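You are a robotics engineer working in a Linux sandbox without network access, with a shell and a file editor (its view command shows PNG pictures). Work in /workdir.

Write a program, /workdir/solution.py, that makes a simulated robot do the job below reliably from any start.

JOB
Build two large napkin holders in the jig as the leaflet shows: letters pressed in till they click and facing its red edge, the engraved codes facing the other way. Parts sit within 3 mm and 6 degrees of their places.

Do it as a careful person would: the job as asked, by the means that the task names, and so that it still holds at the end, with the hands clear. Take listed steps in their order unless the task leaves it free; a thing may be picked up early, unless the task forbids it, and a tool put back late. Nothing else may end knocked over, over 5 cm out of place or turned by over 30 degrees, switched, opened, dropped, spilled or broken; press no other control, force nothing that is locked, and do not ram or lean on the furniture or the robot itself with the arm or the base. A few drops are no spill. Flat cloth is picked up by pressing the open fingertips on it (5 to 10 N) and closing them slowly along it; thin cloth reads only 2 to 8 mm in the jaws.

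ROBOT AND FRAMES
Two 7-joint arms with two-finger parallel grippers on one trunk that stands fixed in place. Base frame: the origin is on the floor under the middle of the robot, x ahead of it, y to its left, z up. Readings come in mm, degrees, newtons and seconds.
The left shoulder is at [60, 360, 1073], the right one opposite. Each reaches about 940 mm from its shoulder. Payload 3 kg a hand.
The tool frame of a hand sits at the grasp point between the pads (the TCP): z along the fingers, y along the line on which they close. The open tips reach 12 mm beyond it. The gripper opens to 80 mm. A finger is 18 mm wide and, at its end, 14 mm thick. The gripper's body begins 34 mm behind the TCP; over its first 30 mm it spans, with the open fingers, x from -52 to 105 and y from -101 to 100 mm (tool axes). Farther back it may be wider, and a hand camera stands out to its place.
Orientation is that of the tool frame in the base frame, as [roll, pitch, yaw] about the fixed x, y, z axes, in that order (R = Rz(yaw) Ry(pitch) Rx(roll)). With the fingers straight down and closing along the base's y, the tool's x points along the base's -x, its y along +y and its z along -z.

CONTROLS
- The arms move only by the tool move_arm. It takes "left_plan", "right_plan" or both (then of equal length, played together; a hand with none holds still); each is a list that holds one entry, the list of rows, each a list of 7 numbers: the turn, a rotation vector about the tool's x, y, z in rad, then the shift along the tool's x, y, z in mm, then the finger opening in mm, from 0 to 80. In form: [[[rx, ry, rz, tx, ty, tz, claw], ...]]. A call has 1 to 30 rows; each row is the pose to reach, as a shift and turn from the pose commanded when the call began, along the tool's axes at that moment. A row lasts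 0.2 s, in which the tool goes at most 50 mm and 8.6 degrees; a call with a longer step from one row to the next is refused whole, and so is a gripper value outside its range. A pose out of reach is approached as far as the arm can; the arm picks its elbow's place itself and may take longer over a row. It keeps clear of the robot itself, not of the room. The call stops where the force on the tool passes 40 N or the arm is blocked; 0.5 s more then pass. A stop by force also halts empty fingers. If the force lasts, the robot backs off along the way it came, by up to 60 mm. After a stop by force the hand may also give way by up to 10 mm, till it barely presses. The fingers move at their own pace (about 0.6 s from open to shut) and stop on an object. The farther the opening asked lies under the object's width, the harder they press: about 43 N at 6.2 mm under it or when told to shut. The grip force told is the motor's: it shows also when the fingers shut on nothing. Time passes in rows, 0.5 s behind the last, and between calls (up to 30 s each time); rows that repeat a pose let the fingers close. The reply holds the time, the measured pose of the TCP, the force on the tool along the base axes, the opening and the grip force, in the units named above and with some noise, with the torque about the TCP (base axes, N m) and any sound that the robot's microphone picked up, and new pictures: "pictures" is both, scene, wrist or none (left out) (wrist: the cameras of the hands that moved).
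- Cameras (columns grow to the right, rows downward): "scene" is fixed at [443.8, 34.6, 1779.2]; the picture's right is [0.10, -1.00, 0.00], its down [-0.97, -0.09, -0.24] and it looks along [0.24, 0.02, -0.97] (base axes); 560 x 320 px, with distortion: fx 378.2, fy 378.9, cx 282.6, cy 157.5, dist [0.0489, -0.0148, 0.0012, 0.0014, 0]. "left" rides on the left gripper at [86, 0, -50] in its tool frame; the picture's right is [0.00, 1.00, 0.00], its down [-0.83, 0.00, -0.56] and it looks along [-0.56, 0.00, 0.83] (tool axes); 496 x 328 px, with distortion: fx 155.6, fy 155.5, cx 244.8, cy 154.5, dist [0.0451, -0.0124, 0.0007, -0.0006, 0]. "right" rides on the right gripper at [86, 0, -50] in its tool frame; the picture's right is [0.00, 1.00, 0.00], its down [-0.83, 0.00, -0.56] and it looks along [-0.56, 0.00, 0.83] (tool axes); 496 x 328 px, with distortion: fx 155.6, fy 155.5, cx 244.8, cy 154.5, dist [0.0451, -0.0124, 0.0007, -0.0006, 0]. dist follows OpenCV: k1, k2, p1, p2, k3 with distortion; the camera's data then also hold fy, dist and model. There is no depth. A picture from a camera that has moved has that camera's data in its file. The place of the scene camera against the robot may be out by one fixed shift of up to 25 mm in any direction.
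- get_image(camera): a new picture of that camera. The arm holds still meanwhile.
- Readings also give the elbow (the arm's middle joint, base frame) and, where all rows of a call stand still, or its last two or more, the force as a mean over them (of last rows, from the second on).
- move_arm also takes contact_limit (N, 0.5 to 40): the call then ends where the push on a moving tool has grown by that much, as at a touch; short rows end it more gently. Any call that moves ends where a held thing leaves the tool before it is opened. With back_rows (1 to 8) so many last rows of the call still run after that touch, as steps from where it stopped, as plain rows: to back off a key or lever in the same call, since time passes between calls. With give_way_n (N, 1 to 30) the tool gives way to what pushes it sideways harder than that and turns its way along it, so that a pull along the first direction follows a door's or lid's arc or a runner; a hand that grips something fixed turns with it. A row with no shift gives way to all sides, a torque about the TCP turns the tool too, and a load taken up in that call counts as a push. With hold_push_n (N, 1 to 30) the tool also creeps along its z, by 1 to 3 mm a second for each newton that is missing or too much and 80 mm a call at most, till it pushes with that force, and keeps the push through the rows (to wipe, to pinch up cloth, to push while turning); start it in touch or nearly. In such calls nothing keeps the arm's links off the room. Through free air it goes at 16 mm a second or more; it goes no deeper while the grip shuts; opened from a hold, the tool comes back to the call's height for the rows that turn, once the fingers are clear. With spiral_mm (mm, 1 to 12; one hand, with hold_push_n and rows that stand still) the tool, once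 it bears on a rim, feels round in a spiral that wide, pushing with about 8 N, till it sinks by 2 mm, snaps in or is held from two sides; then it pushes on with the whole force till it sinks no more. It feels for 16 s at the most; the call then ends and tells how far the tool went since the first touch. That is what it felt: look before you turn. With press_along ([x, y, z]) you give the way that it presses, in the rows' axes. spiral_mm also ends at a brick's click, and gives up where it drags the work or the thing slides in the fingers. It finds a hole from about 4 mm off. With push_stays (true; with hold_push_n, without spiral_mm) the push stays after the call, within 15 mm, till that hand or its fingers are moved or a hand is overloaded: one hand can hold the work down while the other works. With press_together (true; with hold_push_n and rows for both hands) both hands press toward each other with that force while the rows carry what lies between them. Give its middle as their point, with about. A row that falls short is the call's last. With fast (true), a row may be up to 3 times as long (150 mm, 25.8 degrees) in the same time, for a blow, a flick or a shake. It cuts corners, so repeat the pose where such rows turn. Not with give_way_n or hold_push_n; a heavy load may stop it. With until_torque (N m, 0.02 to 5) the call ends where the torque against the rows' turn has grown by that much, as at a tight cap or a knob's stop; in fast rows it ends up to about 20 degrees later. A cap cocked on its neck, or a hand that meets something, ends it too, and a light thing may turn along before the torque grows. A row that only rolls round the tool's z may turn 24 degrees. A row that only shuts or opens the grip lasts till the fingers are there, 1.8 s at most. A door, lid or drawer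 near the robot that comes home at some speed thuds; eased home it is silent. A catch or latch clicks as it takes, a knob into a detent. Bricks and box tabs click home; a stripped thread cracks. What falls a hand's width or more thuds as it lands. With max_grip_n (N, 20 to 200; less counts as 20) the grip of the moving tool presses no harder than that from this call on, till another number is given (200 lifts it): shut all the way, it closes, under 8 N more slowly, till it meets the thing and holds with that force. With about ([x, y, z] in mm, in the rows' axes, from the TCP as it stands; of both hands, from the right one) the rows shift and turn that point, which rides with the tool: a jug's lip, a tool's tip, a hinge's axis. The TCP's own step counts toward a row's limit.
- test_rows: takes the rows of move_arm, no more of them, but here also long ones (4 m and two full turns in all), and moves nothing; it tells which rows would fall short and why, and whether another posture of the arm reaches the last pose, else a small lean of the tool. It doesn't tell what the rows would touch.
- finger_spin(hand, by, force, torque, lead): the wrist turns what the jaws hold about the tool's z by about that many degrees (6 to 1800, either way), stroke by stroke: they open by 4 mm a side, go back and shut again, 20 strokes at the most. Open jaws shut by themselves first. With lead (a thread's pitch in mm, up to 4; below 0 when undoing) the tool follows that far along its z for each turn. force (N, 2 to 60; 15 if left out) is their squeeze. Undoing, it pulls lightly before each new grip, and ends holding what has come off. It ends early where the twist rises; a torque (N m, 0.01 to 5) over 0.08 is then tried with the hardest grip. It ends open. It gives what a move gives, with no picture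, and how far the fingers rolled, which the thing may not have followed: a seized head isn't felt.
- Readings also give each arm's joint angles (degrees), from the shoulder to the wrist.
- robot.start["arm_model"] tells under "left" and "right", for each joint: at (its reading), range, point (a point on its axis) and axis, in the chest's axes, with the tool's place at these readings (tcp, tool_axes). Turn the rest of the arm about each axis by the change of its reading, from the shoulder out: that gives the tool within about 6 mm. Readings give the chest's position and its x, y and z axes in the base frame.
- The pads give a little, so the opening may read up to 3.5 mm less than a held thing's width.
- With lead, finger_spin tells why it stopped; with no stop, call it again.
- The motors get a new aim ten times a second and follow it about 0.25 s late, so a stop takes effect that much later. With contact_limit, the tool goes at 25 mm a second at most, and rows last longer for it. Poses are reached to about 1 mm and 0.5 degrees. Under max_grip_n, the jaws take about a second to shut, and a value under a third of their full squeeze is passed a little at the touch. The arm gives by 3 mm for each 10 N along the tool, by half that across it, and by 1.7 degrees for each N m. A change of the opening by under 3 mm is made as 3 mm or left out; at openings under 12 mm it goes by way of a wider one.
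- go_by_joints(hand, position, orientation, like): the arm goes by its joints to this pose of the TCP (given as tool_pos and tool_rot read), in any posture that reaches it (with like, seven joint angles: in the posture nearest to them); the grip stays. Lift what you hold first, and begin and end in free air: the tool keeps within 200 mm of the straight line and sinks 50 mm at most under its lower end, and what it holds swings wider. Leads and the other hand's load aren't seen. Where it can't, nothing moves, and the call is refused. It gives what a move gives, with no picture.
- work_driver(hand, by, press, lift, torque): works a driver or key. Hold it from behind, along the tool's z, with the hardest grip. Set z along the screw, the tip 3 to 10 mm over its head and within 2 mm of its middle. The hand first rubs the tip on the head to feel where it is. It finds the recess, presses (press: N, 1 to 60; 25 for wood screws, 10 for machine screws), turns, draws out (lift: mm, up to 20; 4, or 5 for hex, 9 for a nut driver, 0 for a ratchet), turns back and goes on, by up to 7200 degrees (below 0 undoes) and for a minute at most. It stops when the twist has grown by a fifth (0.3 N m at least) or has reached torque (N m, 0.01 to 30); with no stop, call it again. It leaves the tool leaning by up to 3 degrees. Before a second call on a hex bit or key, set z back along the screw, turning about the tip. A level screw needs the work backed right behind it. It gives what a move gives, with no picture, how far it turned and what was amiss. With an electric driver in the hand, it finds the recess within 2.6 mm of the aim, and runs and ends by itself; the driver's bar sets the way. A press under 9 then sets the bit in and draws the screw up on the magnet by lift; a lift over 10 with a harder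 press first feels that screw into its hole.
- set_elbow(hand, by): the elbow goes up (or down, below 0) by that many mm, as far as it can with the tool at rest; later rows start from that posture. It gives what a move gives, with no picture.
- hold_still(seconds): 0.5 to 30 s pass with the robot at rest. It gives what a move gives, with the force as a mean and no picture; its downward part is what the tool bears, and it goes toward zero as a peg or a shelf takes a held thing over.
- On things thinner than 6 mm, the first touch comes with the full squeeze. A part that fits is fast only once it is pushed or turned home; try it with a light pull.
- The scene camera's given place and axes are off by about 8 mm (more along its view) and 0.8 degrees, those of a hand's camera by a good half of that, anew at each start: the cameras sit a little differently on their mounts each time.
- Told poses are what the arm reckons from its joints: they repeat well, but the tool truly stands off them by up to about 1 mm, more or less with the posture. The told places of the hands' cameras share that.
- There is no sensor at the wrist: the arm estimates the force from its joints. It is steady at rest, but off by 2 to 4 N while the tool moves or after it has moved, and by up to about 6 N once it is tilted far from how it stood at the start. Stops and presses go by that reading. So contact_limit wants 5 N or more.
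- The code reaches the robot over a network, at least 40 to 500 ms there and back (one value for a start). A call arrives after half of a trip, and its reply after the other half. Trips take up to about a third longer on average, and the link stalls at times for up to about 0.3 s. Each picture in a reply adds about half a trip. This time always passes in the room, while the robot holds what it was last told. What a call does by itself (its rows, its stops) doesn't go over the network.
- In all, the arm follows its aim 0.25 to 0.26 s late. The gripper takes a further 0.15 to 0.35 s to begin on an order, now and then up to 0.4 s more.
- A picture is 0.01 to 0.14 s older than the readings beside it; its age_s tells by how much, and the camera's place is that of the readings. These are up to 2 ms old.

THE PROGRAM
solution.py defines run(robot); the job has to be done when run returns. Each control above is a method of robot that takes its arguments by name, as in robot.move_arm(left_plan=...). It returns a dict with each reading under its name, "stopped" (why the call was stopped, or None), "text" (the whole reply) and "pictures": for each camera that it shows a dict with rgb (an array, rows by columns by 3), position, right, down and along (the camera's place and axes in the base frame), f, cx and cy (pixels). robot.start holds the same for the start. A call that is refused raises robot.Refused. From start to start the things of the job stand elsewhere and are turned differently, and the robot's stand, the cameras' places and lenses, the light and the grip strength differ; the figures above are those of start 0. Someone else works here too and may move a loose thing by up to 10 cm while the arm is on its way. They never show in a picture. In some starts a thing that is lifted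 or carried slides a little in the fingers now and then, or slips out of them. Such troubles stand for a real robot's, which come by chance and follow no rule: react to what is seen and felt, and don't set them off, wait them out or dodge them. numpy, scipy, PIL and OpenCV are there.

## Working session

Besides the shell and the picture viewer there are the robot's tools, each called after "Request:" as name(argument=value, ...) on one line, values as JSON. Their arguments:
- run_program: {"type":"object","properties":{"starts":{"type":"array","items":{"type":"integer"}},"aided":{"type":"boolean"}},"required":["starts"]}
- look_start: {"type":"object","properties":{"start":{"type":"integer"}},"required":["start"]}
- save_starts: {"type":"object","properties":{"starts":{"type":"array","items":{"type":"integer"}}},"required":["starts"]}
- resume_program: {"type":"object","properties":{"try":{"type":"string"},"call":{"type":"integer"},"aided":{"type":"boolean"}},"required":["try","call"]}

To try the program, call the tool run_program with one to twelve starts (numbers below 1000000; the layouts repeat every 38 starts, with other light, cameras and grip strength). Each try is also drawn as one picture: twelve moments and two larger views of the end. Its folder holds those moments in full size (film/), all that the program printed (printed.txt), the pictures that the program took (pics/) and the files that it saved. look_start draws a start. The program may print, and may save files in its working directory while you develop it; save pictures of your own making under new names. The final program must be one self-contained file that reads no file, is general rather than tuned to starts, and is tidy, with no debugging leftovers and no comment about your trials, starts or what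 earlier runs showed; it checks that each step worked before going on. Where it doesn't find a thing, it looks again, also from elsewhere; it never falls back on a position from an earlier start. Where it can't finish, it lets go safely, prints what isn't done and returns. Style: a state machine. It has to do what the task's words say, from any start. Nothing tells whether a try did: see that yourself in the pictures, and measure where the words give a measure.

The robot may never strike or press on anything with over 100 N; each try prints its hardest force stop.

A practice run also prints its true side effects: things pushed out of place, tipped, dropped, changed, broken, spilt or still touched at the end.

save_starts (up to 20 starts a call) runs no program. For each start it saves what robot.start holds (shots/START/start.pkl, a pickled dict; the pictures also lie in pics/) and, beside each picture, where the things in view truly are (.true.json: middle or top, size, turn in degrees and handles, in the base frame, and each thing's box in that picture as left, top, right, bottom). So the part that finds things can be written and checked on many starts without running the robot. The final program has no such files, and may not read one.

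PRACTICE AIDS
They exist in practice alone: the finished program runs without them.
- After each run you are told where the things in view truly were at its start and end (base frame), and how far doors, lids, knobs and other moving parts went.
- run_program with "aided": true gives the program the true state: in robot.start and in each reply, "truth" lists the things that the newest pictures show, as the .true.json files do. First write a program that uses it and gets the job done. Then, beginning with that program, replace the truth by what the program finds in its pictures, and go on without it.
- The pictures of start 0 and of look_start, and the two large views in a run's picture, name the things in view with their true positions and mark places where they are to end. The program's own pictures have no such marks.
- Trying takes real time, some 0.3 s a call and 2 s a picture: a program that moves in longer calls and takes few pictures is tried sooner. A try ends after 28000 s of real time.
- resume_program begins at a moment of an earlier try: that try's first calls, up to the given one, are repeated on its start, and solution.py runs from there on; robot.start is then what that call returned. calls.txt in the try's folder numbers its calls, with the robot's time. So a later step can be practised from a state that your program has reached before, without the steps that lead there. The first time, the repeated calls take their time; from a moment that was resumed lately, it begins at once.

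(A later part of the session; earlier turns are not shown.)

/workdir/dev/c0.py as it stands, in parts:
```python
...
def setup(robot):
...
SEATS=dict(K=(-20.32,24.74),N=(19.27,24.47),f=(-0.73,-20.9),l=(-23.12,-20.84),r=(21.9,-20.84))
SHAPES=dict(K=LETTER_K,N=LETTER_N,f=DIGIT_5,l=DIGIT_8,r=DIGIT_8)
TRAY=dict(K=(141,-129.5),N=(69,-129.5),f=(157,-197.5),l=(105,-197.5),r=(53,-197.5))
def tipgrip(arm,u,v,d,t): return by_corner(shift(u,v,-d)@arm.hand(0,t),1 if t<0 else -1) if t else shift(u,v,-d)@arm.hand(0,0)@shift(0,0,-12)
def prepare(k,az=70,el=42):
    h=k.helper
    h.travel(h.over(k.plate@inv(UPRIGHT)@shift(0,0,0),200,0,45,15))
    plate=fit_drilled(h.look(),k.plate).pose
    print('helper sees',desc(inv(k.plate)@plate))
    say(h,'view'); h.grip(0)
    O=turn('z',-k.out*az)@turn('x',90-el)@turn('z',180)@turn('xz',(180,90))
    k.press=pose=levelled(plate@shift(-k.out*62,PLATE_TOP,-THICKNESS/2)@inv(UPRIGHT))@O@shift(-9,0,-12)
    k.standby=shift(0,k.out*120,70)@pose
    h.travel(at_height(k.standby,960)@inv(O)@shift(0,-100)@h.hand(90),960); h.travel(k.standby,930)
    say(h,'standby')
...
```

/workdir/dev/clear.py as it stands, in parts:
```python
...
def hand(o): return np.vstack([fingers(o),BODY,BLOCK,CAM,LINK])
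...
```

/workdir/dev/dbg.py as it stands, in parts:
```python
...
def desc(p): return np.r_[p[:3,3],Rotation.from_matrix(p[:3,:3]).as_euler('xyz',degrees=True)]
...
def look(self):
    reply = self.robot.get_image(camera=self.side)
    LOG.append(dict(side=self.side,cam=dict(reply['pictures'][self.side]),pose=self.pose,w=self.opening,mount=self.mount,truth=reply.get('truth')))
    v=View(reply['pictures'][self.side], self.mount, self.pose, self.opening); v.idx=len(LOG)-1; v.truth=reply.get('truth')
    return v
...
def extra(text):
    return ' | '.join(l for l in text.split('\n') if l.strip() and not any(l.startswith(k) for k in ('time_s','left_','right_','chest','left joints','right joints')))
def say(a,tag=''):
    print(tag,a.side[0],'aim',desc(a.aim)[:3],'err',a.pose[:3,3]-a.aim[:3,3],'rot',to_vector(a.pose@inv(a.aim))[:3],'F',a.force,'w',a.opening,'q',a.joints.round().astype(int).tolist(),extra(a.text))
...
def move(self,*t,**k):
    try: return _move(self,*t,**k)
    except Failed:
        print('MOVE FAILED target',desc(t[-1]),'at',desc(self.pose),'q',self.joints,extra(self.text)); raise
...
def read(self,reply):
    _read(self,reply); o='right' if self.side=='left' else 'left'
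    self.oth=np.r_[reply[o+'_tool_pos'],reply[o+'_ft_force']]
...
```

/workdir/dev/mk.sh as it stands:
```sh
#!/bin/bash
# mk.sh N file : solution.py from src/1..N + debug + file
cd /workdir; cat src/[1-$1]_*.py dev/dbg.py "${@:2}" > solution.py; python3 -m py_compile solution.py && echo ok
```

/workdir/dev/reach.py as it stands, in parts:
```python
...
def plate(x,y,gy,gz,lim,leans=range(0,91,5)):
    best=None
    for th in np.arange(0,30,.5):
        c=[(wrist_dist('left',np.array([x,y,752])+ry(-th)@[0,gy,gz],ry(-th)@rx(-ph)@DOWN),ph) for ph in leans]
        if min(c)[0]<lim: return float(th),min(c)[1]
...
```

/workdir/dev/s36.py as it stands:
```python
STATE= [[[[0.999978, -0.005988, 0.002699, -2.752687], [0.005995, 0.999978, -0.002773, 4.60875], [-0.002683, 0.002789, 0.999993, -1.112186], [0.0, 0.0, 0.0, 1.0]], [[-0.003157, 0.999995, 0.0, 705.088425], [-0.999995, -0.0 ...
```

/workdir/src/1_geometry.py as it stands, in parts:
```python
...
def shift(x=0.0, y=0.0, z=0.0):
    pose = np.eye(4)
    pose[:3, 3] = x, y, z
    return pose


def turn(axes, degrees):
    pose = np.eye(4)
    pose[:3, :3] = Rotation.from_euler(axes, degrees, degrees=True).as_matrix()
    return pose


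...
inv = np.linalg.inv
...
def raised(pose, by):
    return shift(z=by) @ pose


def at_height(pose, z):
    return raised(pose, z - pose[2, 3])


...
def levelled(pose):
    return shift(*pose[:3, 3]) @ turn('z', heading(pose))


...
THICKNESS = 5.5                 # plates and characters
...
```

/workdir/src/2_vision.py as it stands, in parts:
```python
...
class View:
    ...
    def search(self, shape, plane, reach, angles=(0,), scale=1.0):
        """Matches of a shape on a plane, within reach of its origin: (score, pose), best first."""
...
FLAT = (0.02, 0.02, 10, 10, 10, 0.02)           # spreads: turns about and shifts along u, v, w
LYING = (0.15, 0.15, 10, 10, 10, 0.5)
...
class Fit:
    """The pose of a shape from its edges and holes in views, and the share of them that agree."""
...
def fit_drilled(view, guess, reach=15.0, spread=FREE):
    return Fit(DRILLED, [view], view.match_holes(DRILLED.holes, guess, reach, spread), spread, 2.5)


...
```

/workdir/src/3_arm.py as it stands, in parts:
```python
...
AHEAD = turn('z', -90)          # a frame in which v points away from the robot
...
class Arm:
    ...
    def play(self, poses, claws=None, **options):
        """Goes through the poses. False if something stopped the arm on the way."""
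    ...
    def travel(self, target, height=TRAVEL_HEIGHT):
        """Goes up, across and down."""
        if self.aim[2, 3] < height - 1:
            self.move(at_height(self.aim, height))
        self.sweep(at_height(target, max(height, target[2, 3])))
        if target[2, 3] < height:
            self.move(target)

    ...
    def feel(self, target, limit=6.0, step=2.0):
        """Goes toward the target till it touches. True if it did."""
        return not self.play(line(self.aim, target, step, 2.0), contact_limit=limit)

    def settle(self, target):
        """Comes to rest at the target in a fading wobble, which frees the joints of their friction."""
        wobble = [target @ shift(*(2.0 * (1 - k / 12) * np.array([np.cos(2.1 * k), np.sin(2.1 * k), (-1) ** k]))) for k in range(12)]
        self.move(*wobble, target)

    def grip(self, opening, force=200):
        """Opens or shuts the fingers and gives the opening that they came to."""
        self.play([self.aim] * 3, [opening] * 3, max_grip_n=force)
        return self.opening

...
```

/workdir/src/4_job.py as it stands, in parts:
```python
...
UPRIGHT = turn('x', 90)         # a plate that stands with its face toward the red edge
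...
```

```bash
cd /workdir; python3 - <<'E'
s=open('dev/c0.py').read()
i=s.index('def prepare(')
s=s[:i]+'''def prepare(k,az=70,el=47):
    h=k.helper
    O=turn('z',-k.out*az)@turn('x',90-el)@turn('z',5*h.sign)@turn('xz',(180,90))
    k.clamp=lambda plate: levelled(plate@shift(-k.out*67,46.5,-THICKNESS/2)@inv(UPRIGHT))@O@shift(0,0,-12)
    k.standby=shift(0,k.out*120,90)@k.clamp(k.plate)
    h.travel(at_height(k.standby,980)@inv(O)@shift(0,-100)@h.hand(270),960); h.travel(k.standby,930)
    h.grip(24); say(h,'standby')
def hold(k):
    h=k.helper
    h.move(shift(-70,k.out*30,50)@k.clamp(k.plate)) if False else None
    pose=k.clamp(k.plate)
    h.move(shift(0,k.out*25,45)@pose,pose@shift(0,0,-20)); h.look(); h.move(pose); say(h,'around')
    h.grip(0,25); say(h,'clamped'); h.look()
def unhold(k):
    h=k.helper; pose=h.aim
    h.grip(24); h.move(pose@shift(0,0,-20),shift(0,k.out*25,45)@pose,k.standby)
def exact(a,target):
    a.settle(target)
    for _ in range(3):
        e=a.pose[:3,3]-target[:3,3]
        if np.linalg.norm(e)<0.35: break
        a.play([shift(*-e*0.8)@a.aim]*3)
    return a.aim@inv(target)
def pick(k,c,spec,tray=None,force=200):
    a=k.arm; u,v,d,t,opening=spec; g=tipgrip(a,u,v,d,t)
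    place=k.place(*TRAY[tray or c],12.3)
    a.grip(0)
    def lookfrom(p,dv,w):
        cam=(g@shift(86,0,-50))[:3,3]
        return p@shift(-cam[0],dv-cam[1],w-cam[2])@g
    P=[(32,62),(75,62)] if t<0 else [(0,125),(45,110)]
    a.travel(lookfrom(place,*P[0]),900)
    v0=a.look(); f0=Fit(SHAPES[c],[v0],v0.search(SHAPES[c],place,12,(-6,0,6),2.0)[0][1],FLAT)
    print('char',c,desc(inv(place)@f0.pose),f0.share)
    a.move(lookfrom(f0.pose,*P[1]))
    v1=a.look(); f1=Fit(SHAPES[c],[v1],f0.pose,FLAT); f=Fit(SHAPES[c],[v0,v1],f0.pose,LYING[:5]+(2,))
    print('char',desc(inv(place)@f1.pose),f1.share,desc(inv(place)@f.pose),f.share)
    char=levelled(f.pose)
    tg=tipgrip(a,0,0 if t<0 else -5,0,t)
    a.move(char@shift(0,0,3)@tg); a.feel(char@shift(0,0,-5)@tg,5,0.5); dz=(inv(char)@a.pose@inv(tg))[2,3]; print('touch',dz,a.force)
    a.move(char@shift(0,0,6)@tg); a.grip(opening)
    char=levelled(Fit(SHAPES[c],[v0,v1],char,FLAT).pose)
    a.move(char@shift(0,0,8)@g); exact(a,raised(char,dz)@g); say(a,'at')
    a.grip(0,force); say(a,'shut'); held=inv(a.pose)@char; print('grip',desc(g@held),'depth',-(inv(raised(char,dz))@a.pose@inv(tipgrip(a,0,0,0,t)))[2,3])
    a.move(raised(a.aim,30)); a.look()
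    return held
def sight(k,c,held):
    a=k.arm
    def at(w,du=0,dv=0): return k.plate@shift(*SEATS[c])@shift(du,dv,w)@inv(held)
    a.travel(shift(*at_height(at(70),900)[:3,3])@AHEAD@a.hand(0,92),900); a.move(at(60)); say(a,'front')
    v1=a.look(); f=fit_drilled(v1,k.plate); print('plate',desc(inv(k.plate)@f.pose),f.holes,f.share); k.plate=f.pose
    a.move(at(40))
    hold(k)
    v2=a.look(); f=fit_drilled(v2,k.plate); print('plate',desc(inv(k.plate)@f.pose),f.holes,f.share); k.plate=f.pose
    return at
def steps(k,c,held,at,ws,off,look=False):
    a=k.arm; F0=a.force
    for w in ws:
        a.play([off@at(w)]*3)
        now=desc(inv(fit_drilled(a.look(),k.plate).pose@shift(*SEATS[c]))@a.pose@held)[:3] if look else ''
        print('  ',w,desc(inv(k.plate@shift(*SEATS[c]))@a.pose@held)[:3],now,a.force-F0,a.opening,'|',a.oth,extra(a.text)[:60])
        if a.stopped or 'snap' in a.text: break
def press(k,c,t):
    a=k.arm; a.grip(0); seat=k.plate@shift(*SEATS[c]); g=tipgrip(a,0,0,0,t); held=inv(g)
    at=lambda w: seat@shift(0,0,w)@g
    a.move(at(14)); steps(k,c,held,at,np.arange(10,-16,-2.0),np.eye(4))
    a.move(at(40))
def truth(v,name='digit'): return [(t['name'][-5:],t['centre'],t['yaw'],t['tilt']) for t in v.truth if (name in t['name']) and t['centre'][0]>590]
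'''
open('dev/c0.py','w').write(s)
E
cat > dev/e10.py <<'E'
GR=dict(l=(0,7,5.3,-30,34),r=(0,7,5.3,-30,34),f=(0,-1,1.5,-33,34),K=(-4,-5,4,10,44),N=(0,-12,1.5,7,48))
def main(robot):
    k=setup(robot)[0]; a=k.arm
    prepare(k)
    c='l'
    held=pick(k,c,GR[c])
    at=sight(k,c,held)
    off=exact(a,at(12))
    steps(k,c,held,at,[11,9,8,7,6,5,4,3,2],off,True)
    for w in (6.5,7,7.5,8,8.5,9):
        for _ in range(3):
            k.plate=fit_drilled(a.look(),k.plate).pose
            now=(inv(k.plate@shift(*SEATS[c]))@a.pose@held)[2,3]
            if abs(now-w)<.15: break
            a.play([shift(now-w,0,0)@a.aim]*3)
        print('release at',now,a.force)
        a.grip(24); robot.hold_still(seconds=4); v=a.look(); print(truth(v))
        if a.grip(0)<10: break
        print('regrip',a.opening,truth(a.look()))
E
dev/mk.sh 4 dev/s36.py dev/c0.py dev/e10.py
```

```text
ok
```

Request:
resume_program(try="018_start36", call=241, aided=true)

```text
start 36: the program crashed; ended at 433 s after 24 calls; force stops 0; side effects: nh sign02 is still touched; picture: runs/026_start36/film.png
truly, at the start (base frame, mm): large slotted foot middle [505.0, 270.0, 758.0], turned -90.0 degrees; large engraved plate middle [595.0, 270.0, 804.0], turned -90.0 degrees; large drilled plate middle [728.0, 270.0, 797.0], turned -90.0 degrees; large slotted foot middle [505.0, -360.0, 758.0], turned -90.0 degrees; large engraved plate middle [595.0, -360.0, 804.0], turned -90.0 degrees; large drilled plate middle [728.0, -360.0, 797.0], turned -90.0 degrees; large letter k middle [576.0, 96.0, 755.0], turned -90.0 degrees; large letter n middle [576.0, 24.0, 755.0], turned -90.0 degrees; large digit eight middle [508.0, 60.0, 755.0], turned -90.0 degrees; large digit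 five middle [508.0, 112.0, 755.0], turned -90.0 degrees; large digit eight middle [508.0, 8.0, 755.0], turned -90.0 degrees; large letter k middle [576.0, -186.0, 755.0], turned -90.0 degrees; large letter n middle [576.0, -114.0, 755.0], turned -90.0 degrees; large digit eight middle [508.0, -98.0, 755.0], turned -90.0 degrees; large digit five middle [508.0, -202.0, 755.0], turned -90.0 degrees; large digit eight middle [508.0, -150.0, 755.0], turned -90.0 degrees
truly, at the end (base frame, mm): large slotted foot middle [704.0, 49.0, 753.0], turned -90.0 degrees; large engraved plate middle [595.0, 270.0, 804.0], turned -90.0 degrees; large drilled plate middle [682.0, -140.0, 805.0], turned -90.0 degrees; large slotted foot middle [704.0, -141.0, 753.0], turned -90.0 degrees; large engraved plate middle [595.0, -360.0, 804.0], turned -90.0 degrees; large drilled plate middle [682.0, 49.0, 805.0], turned -90.0 degrees; large letter k middle [576.0, 96.0, 755.0], turned -90.0 degrees; large letter n middle [576.0, 24.0, 755.0], turned -90.0 degrees; large digit eight middle [615.0, 75.0, 906.0], turned -89.0 degrees; large digit five middle [508.0, 112.0, 755.0], turned -90.0 degrees; large digit eight middle [508.0, 8.0, 755.0], turned -90.0 degrees; large letter k middle [576.0, -186.0, 755.0], turned -90.0 degrees; large letter n middle [576.0, -114.0, 755.0], turned -90.0 degrees; large digit eight middle [508.0, -98.0, 755.0], turned -90.0 degrees; large digit five middle [508.0, -202.0, 755.0], turned -90.0 degrees; large digit eight middle [508.0, -150.0, 755.0], turned -90.0 degrees
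 -0.16 -0.06] F [-1.7 -0.8  1.8] w 24.2 q [5, 21, 10, 115, 64, 34, 77] 
char l [-0.3   0.91  0.    0.    0.    0.06] 1.0
char [-0.34  0.46 -0.01  0.01  0.    0.38] 0.8582089552238806 [-0.33  0.96  0.18  0.47  0.06  0.21] 0.8854625550660793
touch -0.010572563451368922 [-0.9 -0.1  2.1]
at l aim [513.1   61.06 770.19] err [ 0.6  -0.46 -0.19] rot [-0.    0.1   0.07] F [-1.9 -0.3  1. ] w 34.0 q [48, 43, -20, 103, 30, 67, -171] 
shut l aim [513.1   61.06 770.19] err [ 0.2   0.14 -0.19] rot [-0.    0.1   0.07] F [-1.1  0.   1. ] w 17.8 q [48, 43, -20, 104, 30, 67, -171] 
grip [-0.22  0.81  0.2   0.1   0.   -0.07] depth 5.500729292832311
MOVE FAILED target [ 600.36   72.75  900.     -0.    -88.   -180.  ] at [599.5  72.9 901.1   1.  -88.1 179. ] q [ 106.3   98.2  -61.   127.9   57.4  -33.  -125.8] the left forearm leant on something, up to 37 N | hardest press of base, trunk or arm so far: 36 N | stops so far: 1 | stopped in row 17 (left hand): the arm was blocked (forearm on something outside); the commanded pose is now the measured one
Traceback (most recent call last):
  File "solution.py", line 747, in run
    try: main(robot)
         ~~~~^^^^^^^
  File "solution.py", line 836, in main
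    at=sight(k,c,held)
  File "solution.py", line 811, in sight
    a.travel(shift(*at_height(at(70),900)[:3,3])@AHEAD@a.hand(0,92),900); a.move(at(60)); say(a,'front')
    ~~~~~~~~^^^^^^^^^^^^^^^^^^^^^^^^^^^^^^^^^^^^^^^^^^^^^^^^^^^^^^^^^^^^
  File "solution.py", line 508, in travel
    self.sweep(at_height(target, max(height, target[2, 3])))
    ~~~~~~~~~~^^^^^^^^^^^^^^^^^^^^^^^^^^^^^^^^^^^^^^^^^^^^^^
  File "solution.py", line 502, in sweep
    self.move(*[from_vector(np.r_[x[:3], x[4:]]) @ AHEAD @ self.hand(x[3]) for x in steps], target)
    ~~~~~~~~~^^^^^^^^^^^^^^^^^^^^^^^^^^^^^^^^^^^^^^^^^^^^^^^^^^^^^^^^^^^^^^^^^^^^^^^^^^^^^^^^^^^^^^
  File "solution.py", line 736, in move
    try: return _move(self,*t,**k)
                ~~~~~^^^^^^^^^^^^^
  File "solution.py", line 495, in move
    raise Failed(f'the {self.side} arm did not get to its pose ({self.stopped or "out of reach"})')
<run_path>.Failed: the left arm did not get to its pose (stopped in row 17 (left hand): the arm was blocked (forearm on something outside); the commanded pose is now the measured one)
```

```bash
cd /workdir; ls; ls dev src; wc -l src/* dev/*.py; cat dev/mk.sh
```

```text
__pycache__
dev
pics
runs
shots
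solution.py
src
start0
v
dev:
ba.py
base.py
c0.py
cam.py
chars_mean.pkl
clear.py
d36.py
dbg.py
e1.py
e10.py
e11.py
e2.py
e3.py
e4.py
e5.py
e6.py
e7.py
e8.py
e9.py
kin.py
lib.py
log36.pkl
mk.sh
plate_mean.npy
reach.py
s36.py
shapes.py
sheet.py
st.py
t1.py
t2.py
trace.py
x36.npy

src:
1_geometry.py
2_vision.py
3_arm.py
4_job.py
  154 src/1_geometry.py
  244 src/2_vision.py
  140 src/3_arm.py
  176 src/4_job.py
   32 dev/ba.py
   31 dev/base.py
   84 dev/c0.py
   66 dev/cam.py
   29 dev/clear.py
    6 dev/d36.py
   30 dev/dbg.py
    6 dev/e1.py
   19 dev/e10.py
    3 dev/e11.py
   15 dev/e2.py
   34 dev/e3.py
   27 dev/e4.py
   30 dev/e5.py
   21 dev/e6.py
   39 dev/e7.py
   18 dev/e8.py
   11 dev/e9.py
    5 dev/kin.py
   34 dev/lib.py
   19 dev/reach.py
    1 dev/s36.py
   31 dev/shapes.py
    7 dev/sheet.py
    3 dev/st.py
   13 dev/t1.py
   17 dev/t2.py
   42 dev/trace.py
 1387 total
#!/bin/bash
# mk.sh N file : solution.py from src/1..N + debug + file
cd /workdir; cat src/[1-$1]_*.py dev/dbg.py "${@:2}" > solution.py; python3 -m py_compile solution.py && echo ok
```

```bash
cd /workdir; cat src/1_geometry.py src/2_vision.py
```

```text
"""Builds two napkin holders in the jig, each kit with the arm on its side.

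Lengths are in mm and angles in degrees. Poses are 4 x 4 matrices. The frame of a part has u to
the right and v upward as one reads it, and w out of its face, in which the origin lies. The
jig's frame has u to the right, v away from the red edge and w up from the pockets' floor.
"""
import cv2
import numpy as np
from scipy.ndimage import gaussian_filter1d, map_coordinates
from scipy.spatial.distance import cdist
from scipy.spatial.transform import Rotation


# ---------------------------------------------------------------- poses

def shift(x=0.0, y=0.0, z=0.0):
    pose = np.eye(4)
    pose[:3, 3] = x, y, z
    return pose


def turn(axes, degrees):
    pose = np.eye(4)
    pose[:3, :3] = Rotation.from_euler(axes, degrees, degrees=True).as_matrix()
    return pose


def from_vector(vector):
    """The pose of a rotation vector in degrees followed by a shift."""
    pose = shift(*vector[3:6])
    pose[:3, :3] = cv2.Rodrigues(np.radians(vector[:3]))[0]
    return pose


def to_vector(pose):
    return np.r_[Rotation.from_matrix(pose[:3, :3]).as_rotvec(degrees=True), pose[:3, 3]]


inv = np.linalg.inv


def apply(pose, points):
    return np.asarray(points, float) @ pose[:3, :3].T + pose[:3, 3]


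def gap(a, b):
    """Distance and angle between two poses."""
    vector = to_vector(inv(a) @ b)
    return np.linalg.norm(vector[3:]), np.linalg.norm(vector[:3])


def raised(pose, by):
    return shift(z=by) @ pose


def at_height(pose, z):
    return raised(pose, z - pose[2, 3])


def heading(pose):
    return np.degrees(np.arctan2(pose[1, 0], pose[0, 0]))


def levelled(pose):
    return shift(*pose[:3, 3]) @ turn('z', heading(pose))


# ---------------------------------------------------------------- the parts

def box(u, v, width, height):
    """A rectangle, clockwise."""
    return [(u + a * width / 2, v + b * height / 2) for a, b in ((-1, 1), (1, 1), (1, -1), (-1, -1))]


def oval(u, v, half_width, half_height):
    """An ellipse, counter-clockwise."""
    return [(u + half_width * np.cos(a), v + half_height * np.sin(a)) for a in np.arange(12) * np.pi / 6]


def mirrored(half):
    """A clockwise outline from its right half."""
    return list(half) + [(-u, v) for u, v in reversed(half)]


class Shape:
    """A flat face: bright inside its clockwise outlines and dark inside the others.

    `channel` names the colour that it is bright in. With `bright_walls` its sides have that
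    colour too, so that only the edges which face away from a camera tell where it is.
    """

    def __init__(self, outlines, step, holes=(), margin=4.0, channel='wood', bright_walls=False):
        self.outlines = [np.array(outline, float) for outline in outlines]
        self.holes = np.array([(u, v, 0.0) for u, v in holes]).reshape(-1, 3)
        self.half = np.abs(np.vstack(self.outlines)).max(0)
        self.margin, self.channel, self.bright_walls = margin, channel, bright_walls
        points, tangents = [], []
        for outline in self.outlines:
            for a, b in zip(outline, np.roll(outline, -1, 0)):
                length = np.linalg.norm(b - a)
                inset = 0.8 if length > 5 else 0.0
                count = max(1, round((length - 2 * inset) / step))
                for t in inset + (np.arange(count) + 0.5) / count * (length - 2 * inset):
                    points.append([*(a + (b - a) * t / length), 0.0])
                    tangents.append([*((b - a) / length), 0.0])
        self.points, self.tangents = np.array(points), np.array(tangents)

    def template(self, scale, angle):
        """The face as drawn at so many pixels a mm, and the mask of it and its margin."""
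        outlines = [o @ turn('z', angle)[:2, :2].T * (scale, -scale) for o in self.outlines]
        half = np.ceil(np.abs(np.vstack(outlines)).max(0) + self.margin * scale).astype(int)
        size = 4 * (2 * half + 1)
        face = np.zeros(size[::-1], np.uint8)
        cv2.fillPoly(face, [np.round(4 * (o + half) + 1.5).astype(np.int32) for o in outlines], 255)
        face = cv2.resize(face, None, fx=0.25, fy=0.25, interpolation=cv2.INTER_AREA)
        mask = np.zeros_like(face)
        hull = cv2.convexHull(np.round(np.vstack(outlines) + half).astype(np.int32))
        cv2.fillPoly(mask, [hull], 1)
        cv2.polylines(mask, [hull], True, 1, max(1, round(2 * self.margin * scale)))
        return face.astype(np.float32) / 255, mask.astype(np.float32)


THICKNESS = 5.5                 # plates and characters
PIN_LENGTH = 4.5
FOOT_THICKNESS, FOOT_WIDTH = 9.0, 58.0
SLOT_U, SLOT_V = 42.0, 22.3
PLATE_TOP, SHOULDER, TAB_END = 55.9, -47.4, -55.9
POCKET_U, FENCE_HEIGHT = 95.0, 5.0

PLATE_OUTLINE = mirrored([(63, PLATE_TOP), (69, 54.3), (73.4, 49.9), (75, 43.9), (75, SHOULDER),
                          (55.5, SHOULDER), (55.5, TAB_END), (28.5, TAB_END), (28.5, SHOULDER)])
DRILLED = Shape([PLATE_OUTLINE], 3.0, holes=[
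    (-35.75, 49.1), (-5.9, 0.25), (1.85, 49.1), (36.8, 0.15), (-26.15, -9.3),
    (-20.15, -32.45), (-8.75, -8.85), (4.2, -31.65), (18.85, -9.3), (24.85, -32.45)])
ENGRAVED = Shape([PLATE_OUTLINE], 3.0)
FOOT = Shape([box(0, 0, 150, FOOT_WIDTH)] + [
    box(a * SLOT_U, b * SLOT_V, 27.2, 5.6)[::-1] for a in (-1, 1) for b in (-1, 1)], 2.5)
FENCES = Shape([fence for a in (-1, 1) for b in (-1, 1) for fence in (
    box(a * 63.6, b * 33.5, 23.4, 6.4), box(a * 79.7, b * 24.5, 6.2, 24.6))], 2.5, bright_walls=True)
RED_EDGE = Shape([box(0, 0, 378, 11.6)], 4.0, margin=8.0, channel='red')
LETTER_K = Shape([[(-17.3, 26.2), (-4.9, 26.2), (-4.9, 7.2), (4.1, 26.2), (17.0, 26.2), (5.4, 2.6),
                   (17.3, -26.3), (4.1, -26.3), (-3.0, -8.0), (-4.9, -11.8), (-4.9, -26.3),
                   (-17.3, -26.3)]], 1.2)
LETTER_N = Shape([[(-19.3, 26.2), (-3.8, 26.2), (5.3, -1.5), (5.3, 26.2), (19.3, 26.2), (19.3, -26.2),
                   (3.8, -26.2), (-5.3, 1.5), (-5.3, -26.2), (-19.3, -26.2)]], 1.2)
DIGIT_5 = Shape([[(-10.0, 13.85), (9.0, 13.85), (9.0, 9.3), (-3.75, 9.3), (-3.75, 3.3), (-1.1, 4.0),
                  (1.8, 4.1), (5.3, 3.4), (8.2, 1.2), (9.8, -1.9), (10.1, -4.9), (9.7, -8.0),
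                  (7.6, -11.3), (4.3, -13.3), (0.3, -13.9), (-4.0, -13.3), (-7.1, -11.6), (-9.2, -8.9),
                  (-9.8, -6.0), (-4.2, -5.9), (-2.6, -8.2), (0.1, -9.3), (2.8, -8.0), (4.2, -4.8),
                  (2.9, -1.6), (0.4, -0.5), (-2.2, -1.2), (-4.1, -2.8), (-10.0, -2.8)]], 1.0)
DIGIT_8 = Shape([mirrored([(1.5, 13.85), (4.15, 13.35), (7.4, 11.45), (9.3, 8.7), (9.65, 5.6), (8.9, 3.05),
                           (7.1, 0.7), (9.2, -1.85), (10.2, -5.45), (9.45, -8.9), (7.4, -11.65),
                           (4.3, -13.35), (1.5, -13.85)]),
                 oval(0, 5.9, 3.55, 3.3), oval(0, -5.2, 3.85, 4.05)], 1.0)


# ---------------------------------------------------------------- vision

BARS = [cv2.line(np.zeros((17, 17), np.uint8), (8 - a, 8 - b), (8 + a, 8 + b), 1) for a, b in (
    (8, 0), (8, 3), (6, 6), (3, 8), (0, 8), (-3, 8), (-6, 6), (-8, 3))]


class View:
    """A picture with its camera. `mount` corrects the camera's told place, in its own axes."""

    def __init__(self, picture, mount=np.eye(4), tool=None, opening=80.0):
        axes = np.array([picture['right'], picture['down'], picture['along']], float).T
        self.told = shift(*picture['position'])
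        self.told[:3, :3] = Rotation.from_matrix(axes).as_matrix()
        self.mount, self.tool = mount, tool
        self.focal = np.array([picture['f'], picture.get('fy', picture['f'])])
        self.centre = np.array([picture['cx'], picture['cy']])
        self.dist = picture.get('dist', np.zeros(5))
        self.rgb = np.asarray(picture['rgb'], np.float32) / 255
        red, green, blue = np.moveaxis(self.rgb, 2, 0)
        self.light = (red + green) / 2
        self.wood = np.minimum(red, green) - 0.8 * blue
        self.red = red - np.maximum(green, blue)
        self.free = np.zeros(red.shape, np.uint8)
        self.free[2:-2, 2:-2] = 1
        if tool is not None:
            self._mask_hand(opening)

    def _mask_hand(self, opening):
        def block(*sections):
            points = [(a * x, side * (opening / 2 + y), z) for x, ys, z in sections for y in ys for a in (-1, 1)]
            cv2.fillPoly(self.free, [cv2.convexHull(np.round(self.project(apply(self.tool, points))).astype(np.int32))], 0)

        for side in (-1, 1):
            block((9.5, (0, 14.5), 12), (9.5, (0, 14.5), -9))
            block((9.5, (7, 14.5), -9), (12, (12, 31), -36))
        self.free[int(self.project(apply(self.tool, (34, 0, -34)))[1]):] = 0

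    @property
    def pose(self):
        return self.told @ self.mount

    def project(self, points, pose=None):
        """Pixels of points in the base frame; those out of sight land far outside the picture."""
        pose = self.pose if pose is None else pose
        q = (points - pose[:3, 3]) @ pose[:3, :3]
        depth = np.maximum(q[..., 2], 1.0)
        x, y = q[..., 0] / depth, q[..., 1] / depth
        k1, k2, p1, p2 = self.dist[:4]
        r = np.minimum(x * x + y * y, 4.0)
        radial = 1 + k1 * r + k2 * r * r
        pixels = np.stack([x * radial + 2 * p1 * x * y + p2 * (r + 2 * x * x),
                           y * radial + p1 * (r + 2 * y * y) + 2 * p2 * x * y], -1) * self.focal + self.centre
        return np.where(((q[..., 2] > 1) & (r < 4))[..., None], pixels, -1e3)

    def sees(self, pixels):
        return map_coordinates(self.free, [pixels[..., 1], pixels[..., 0]], order=0) > 0

    def flatten(self, channel, plane, half, scale):
        """A channel as it lies on a plane, v upward, and where it is seen."""
        n = np.round(np.array(half) * scale).astype(int)
        u, v = np.meshgrid(np.arange(-n[0], n[0] + 1) / scale, np.arange(n[1], -n[1] - 1, -1) / scale)
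        pixels = self.project(apply(plane, np.dstack([u, v, 0 * u]))).astype(np.float32)
        return cv2.remap(channel, pixels, None, cv2.INTER_LINEAR), cv2.remap(self.free, pixels, None, cv2.INTER_NEAREST) > 0

    def search(self, shape, plane, reach, angles=(0,), scale=1.0):
        """Matches of a shape on a plane, within reach of its origin: (score, pose), best first."""
        image, seen = self.flatten(getattr(self, shape.channel), plane, [reach + np.hypot(*shape.half) + shape.margin + 2] * 2, scale)
        seen = seen.astype(np.float32)
        image = image * seen
        middle = np.array(image.shape) // 2
        n = int(reach * scale)
        window = np.s_[middle[0] - n:middle[0] + n + 1, middle[1] - n:middle[1] + n + 1]
        scores = []
        for angle in angles:
            face, mask = shape.template(scale, angle)
            face = cv2.GaussianBlur(face, (0, 0), 0.7) * mask
            count, t, tt, i, ii, it = (cv2.filter2D(a, -1, b)[window].astype(float) for a, b in (
                (seen, mask), (seen, face), (seen, face * face), (image, mask), (image * image, mask), (image, face)))
            count = np.maximum(count, 1)
            spread = np.maximum(tt - t * t / count, 0.02 * count) * (np.maximum(ii - i * i / count, 0) + 0.01 ** 2 * count)
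            scores.append((it - t * i / count) / np.sqrt(spread) * np.minimum(1, count / mask.sum() / 0.8))
        best, which = np.max(scores, 0), np.argmax(scores, 0)
        matches = []
        for _ in range(4):
            row, column = np.unravel_index(best.argmax(), best.shape)
            matches.append((best[row, column], plane @ shift((column - n) / scale, (n - row) / scale) @ turn('z', angles[which[row, column]])))
            cv2.circle(best, (int(column), int(row)), int(shape.half.min() * scale), -1.0, -1)
        return matches

    def edges(self, shape, pose, reach, chosen):
        """Where the outline's points are seen: (points, pixels, normals, weights) and how many were sought."""
        points = shape.points[chosen]
        pixels = self.project(apply(pose, points))
        along = self.project(apply(pose, points + 0.5 * shape.tangents[chosen])) - pixels
        along /= np.linalg.norm(along, axis=1, keepdims=True) + 1e-9
        normals = np.c_[along[:, 1], -along[:, 0]]
        offsets = np.arange(-reach - 1.5, reach + 1.51, 0.25)
        rays = pixels[:, None] + offsets[None, :, None] * normals[:, None]
        visible = self.sees(pixels) & self.sees(pixels - 2 * normals) & self.sees(pixels + normals)
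        if shape.bright_walls:
            visible &= np.cross(shape.tangents[chosen], apply(inv(pose), self.pose[:3, 3]) - points)[:, 2] < 5
        image = getattr(self, shape.channel)
        profile = np.mean([map_coordinates(image, np.moveaxis((rays + d * along[:, None])[..., ::-1], 2, 0), order=1, mode='nearest')
                           for d in (-0.7, 0, 0.7)], 0)
        fall = -4 * gaussian_filter1d(profile, 2.2, axis=1, order=1, mode='nearest')
        peak = 6 + (fall * np.exp(-0.5 * (offsets / (1.2 * reach)) ** 2))[:, 6:-6].argmax(1)
        rows = np.arange(len(points))
        for _ in range(2):
            peak += np.sign(fall[rows, peak + 1] - fall[rows, peak - 1]).astype(int) * (
                np.maximum(fall[rows, peak + 1], fall[rows, peak - 1]) > fall[rows, peak])
        a, b, c = (fall[rows, peak + k] for k in (-1, 0, 1))
        offset = offsets[peak] + 0.125 * (c - a) / np.maximum(2 * b - a - c, 1e-6)
        strong = np.percentile(b[visible], 75) if visible.any() else 1.0
        found = visible & (b >= np.maximum(a, c)) & (b > max(0.012, 0.25 * strong))
        seen = pixels + offset[:, None] * normals
        return (points[found], seen[found], normals[found], np.minimum(b[found] / strong, 1)), visible.sum()

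    def spots(self, points, pose, reach):
        """Where dark holes are seen, in the form of `edges`, as two marks each."""
        found, seen = [], []
        for point, pixel in zip(points, self.project(apply(pose, points))):
            radius = 1.6 * self.focal[0] / np.linalg.norm(apply(pose, point) - self.pose[:3, 3])
            n = int(reach + radius + 5)
            if not self.sees(pixel + np.array(box(0, 0, 2 * radius + 5, 2 * radius + 5))).all():
                continue
            corner = np.round(pixel) - n
            patch = cv2.getRectSubPix(self.light, (2 * n + 1, 2 * n + 1), tuple(np.round(pixel)))
            dark = 1 - patch / np.maximum(cv2.morphologyEx(cv2.GaussianBlur(patch, (0, 0), 0.7), cv2.MORPH_CLOSE, np.ones((int(radius + 3) * 2 + 1,) * 2)), 0.02)
            grid = np.dstack(np.meshgrid(np.arange(2 * n + 1), np.arange(2 * n + 1)))
            smooth = cv2.GaussianBlur(dark, (0, 0), 0.5 * radius)
            at = grid.reshape(-1, 2)[(smooth * (np.linalg.norm(grid - n, axis=2) <= reach + 1)).argmax()]
            depth = dark[at[1], at[0]]
            if depth < 0.2:
                continue
            for _ in range(3):
                weight = np.clip(dark - 0.4 * depth, 0, None) * (np.linalg.norm(grid - at, axis=2) < radius + 2)
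                at = (weight[..., None] * grid).sum((0, 1)) / weight.sum()
            found += [point] * 2
            seen += [corner + at] * 2
        return (np.reshape(found, (-1, 3)), np.reshape(seen, (-1, 2)), np.tile(np.eye(2), (len(found) // 2, 1)), np.full(len(found), 6.0))

    def match_holes(self, holes, guess, reach, spread):
        """The pose near the guess at which a pattern of holes falls on dark dots."""
        scale, half = 2.0, np.abs(holes[:, :2]).max(0) + reach + 8
        image, seen = self.flatten(self.light, guess, half, scale)
        around = cv2.morphologyEx(cv2.GaussianBlur(image, (0, 0), 1.0), cv2.MORPH_CLOSE, np.ones((17, 17)))
        dark = cv2.GaussianBlur(1 - image / np.maximum(around, 0.02), (0, 0), 1.6)
        dark -= np.max([cv2.morphologyEx(dark, cv2.MORPH_OPEN, bar) for bar in BARS], 0)
        dark *= cv2.erode(seen.astype(np.uint8), np.ones((9, 9)))
        rows, columns = np.nonzero((dark == cv2.dilate(dark, np.ones((9, 9)))) & (dark > 0.08))
        if len(rows) < 3:
            return guess
        dots = np.c_[columns - image.shape[1] // 2, image.shape[0] // 2 - rows, 0 * rows] / scale
        worth = np.minimum(dark[rows, columns] / 0.25, 1)

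        def merit(pose):
            return (worth * np.exp(-(cdist(apply(pose, holes), dots) / 3) ** 2)).max(1).sum()

        turned = [turn('z', angle) for angle in np.arange(-12, 13, 3)]
        tries = [shift(*(dot - hole)) @ pose for pose in turned for hole in apply(pose, holes) for dot in dots
                 if np.linalg.norm(dot - hole) <= reach]
        if not tries:
            return guess
        distances = cdist(apply(max(tries, key=merit), holes), dots)
        paired = distances.min(1) < 5
        pixels = self.project(apply(guess, dots[distances.argmin(1)[paired]]))
        x = np.zeros(6)
        for tolerance in (50.0, 2.0):
            x = solve(lambda x: (pixels - self.project(apply(guess @ from_vector(x), holes[paired]))).ravel(), np.ones(pixels.size), x, spread, tolerance)
        return guess @ from_vector(x)

    def misses(self, marks, pose, camera=None):
        points, pixels, normals, _ = marks
        return ((pixels - self.project(apply(pose, points), camera)) * normals).sum(1)


def solve(misses, weights, start, spread, scale):
    """Robust least squares. `spread` is how far each unknown may be expected to lie from zero."""
    x, spread = np.array(start, float), np.asarray(spread, float)
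    for _ in range(4):
        r = misses(x)
        slopes = np.array([(misses(x + step) - r) * 100 for step in np.eye(len(x)) / 100]).T
        w = weights / (1 + (r / scale) ** 2) ** 2 / 0.3 ** 2
        x -= np.linalg.solve(slopes.T @ (w[:, None] * slopes) + np.diag(spread ** -2), slopes.T @ (w * r) + x / spread ** 2)
    return x


FLAT = (0.02, 0.02, 10, 10, 10, 0.02)           # spreads: turns about and shifts along u, v, w
LYING = (0.15, 0.15, 10, 10, 10, 0.5)
FREE = (3, 3, 10, 10, 10, 4)


class Fit:
    """The pose of a shape from its edges and holes in views, and the share of them that agree."""

    def __init__(self, shape, views, guess, spread=LYING, reach=4.0, where=None, holes=None):
        chosen = np.ones(len(shape.points), bool) if where is None else where(shape.points, shape.tangents)
        holes = shape.holes if holes is None else holes
        x = np.zeros(7)
        for r in [r for r in (10.0, 6.0, 4.0, 2.5) if r <= reach] + [1.5, 1.5]:
            pose = guess @ from_vector(x)
            edges, sought = zip(*(view.edges(shape, pose, r, chosen) for view in views))
            spots = [view.spots(holes if r <= 4 else holes[:0], pose, r) for view in views]
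            self.marks = [tuple(np.concatenate(pair) for pair in zip(e, s)) for e, s in zip(edges, spots)]
            is_edge = np.concatenate([np.r_[np.ones(len(e[0])), np.zeros(len(s[0]))] for e, s in zip(edges, spots)])

            def misses(x):
                pose = guess @ from_vector(x)
                return np.concatenate([view.misses(m, pose) for view, m in zip(views, self.marks)]) - x[6] * is_edge

            x = solve(misses, np.concatenate([m[3] for m in self.marks]), x, (*spread, 0.15), 0.5 * r)
        self.pose, self.bloom = guess @ from_vector(x), x[6]
        good = np.abs(misses(x)) < 0.7
        self.share = (good * is_edge).sum() / max(sum(sought), 0.3 * chosen.sum() * len(views), 1)
        self.holes = int((good * (1 - is_edge)).sum()) // 2
        self.scatter = np.median(np.abs(misses(x))) if len(good) else np.inf


def fit_drilled(view, guess, reach=15.0, spread=FREE):
    return Fit(DRILLED, [view], view.match_holes(DRILLED.holes, guess, reach, spread), spread, 2.5)


def calibrate(sightings):
    """The mount that makes views agree, and the scatter in pixels that is left.

    `sightings` holds (shape, view, fit) of things that lie flat and still. Each view may also be
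    a little off by itself, as the arm's told poses are.
    """
    poses = {shape: levelled(fit.pose) for shape, _, fit in sightings}
    views = list(dict.fromkeys(view for _, view, _ in sightings))

    def misses(x):
        mount, *errors = [from_vector(vector) for vector in x[1:].reshape(-1, 6)]
        things = {shape: pose @ error for (shape, pose), error in zip(poses.items(), errors)}
        cameras = {view: view.told @ error @ mount for view, error in zip(views, errors[len(poses):])}
        return np.concatenate([view.misses(fit.marks[0], things[shape], cameras[view]) for shape, view, fit in sightings]) - x[0]

    spread = (0.5,) + (0.4, 0.4, 0.4, 4, 4, 4) + (0.1, 0.1, 10, 10, 10, 10) * len(poses) + (0.07, 0.07, 0.07, 0.35, 0.35, 0.35) * len(views)
    x = np.zeros(len(spread))
    for scale in (20.0, 0.7):
        x = solve(misses, 0.2 * np.concatenate([fit.marks[0][3] for *_, fit in sightings]), x, spread, scale)
    return from_vector(x[1:7]), np.median(np.abs(misses(x)))
```

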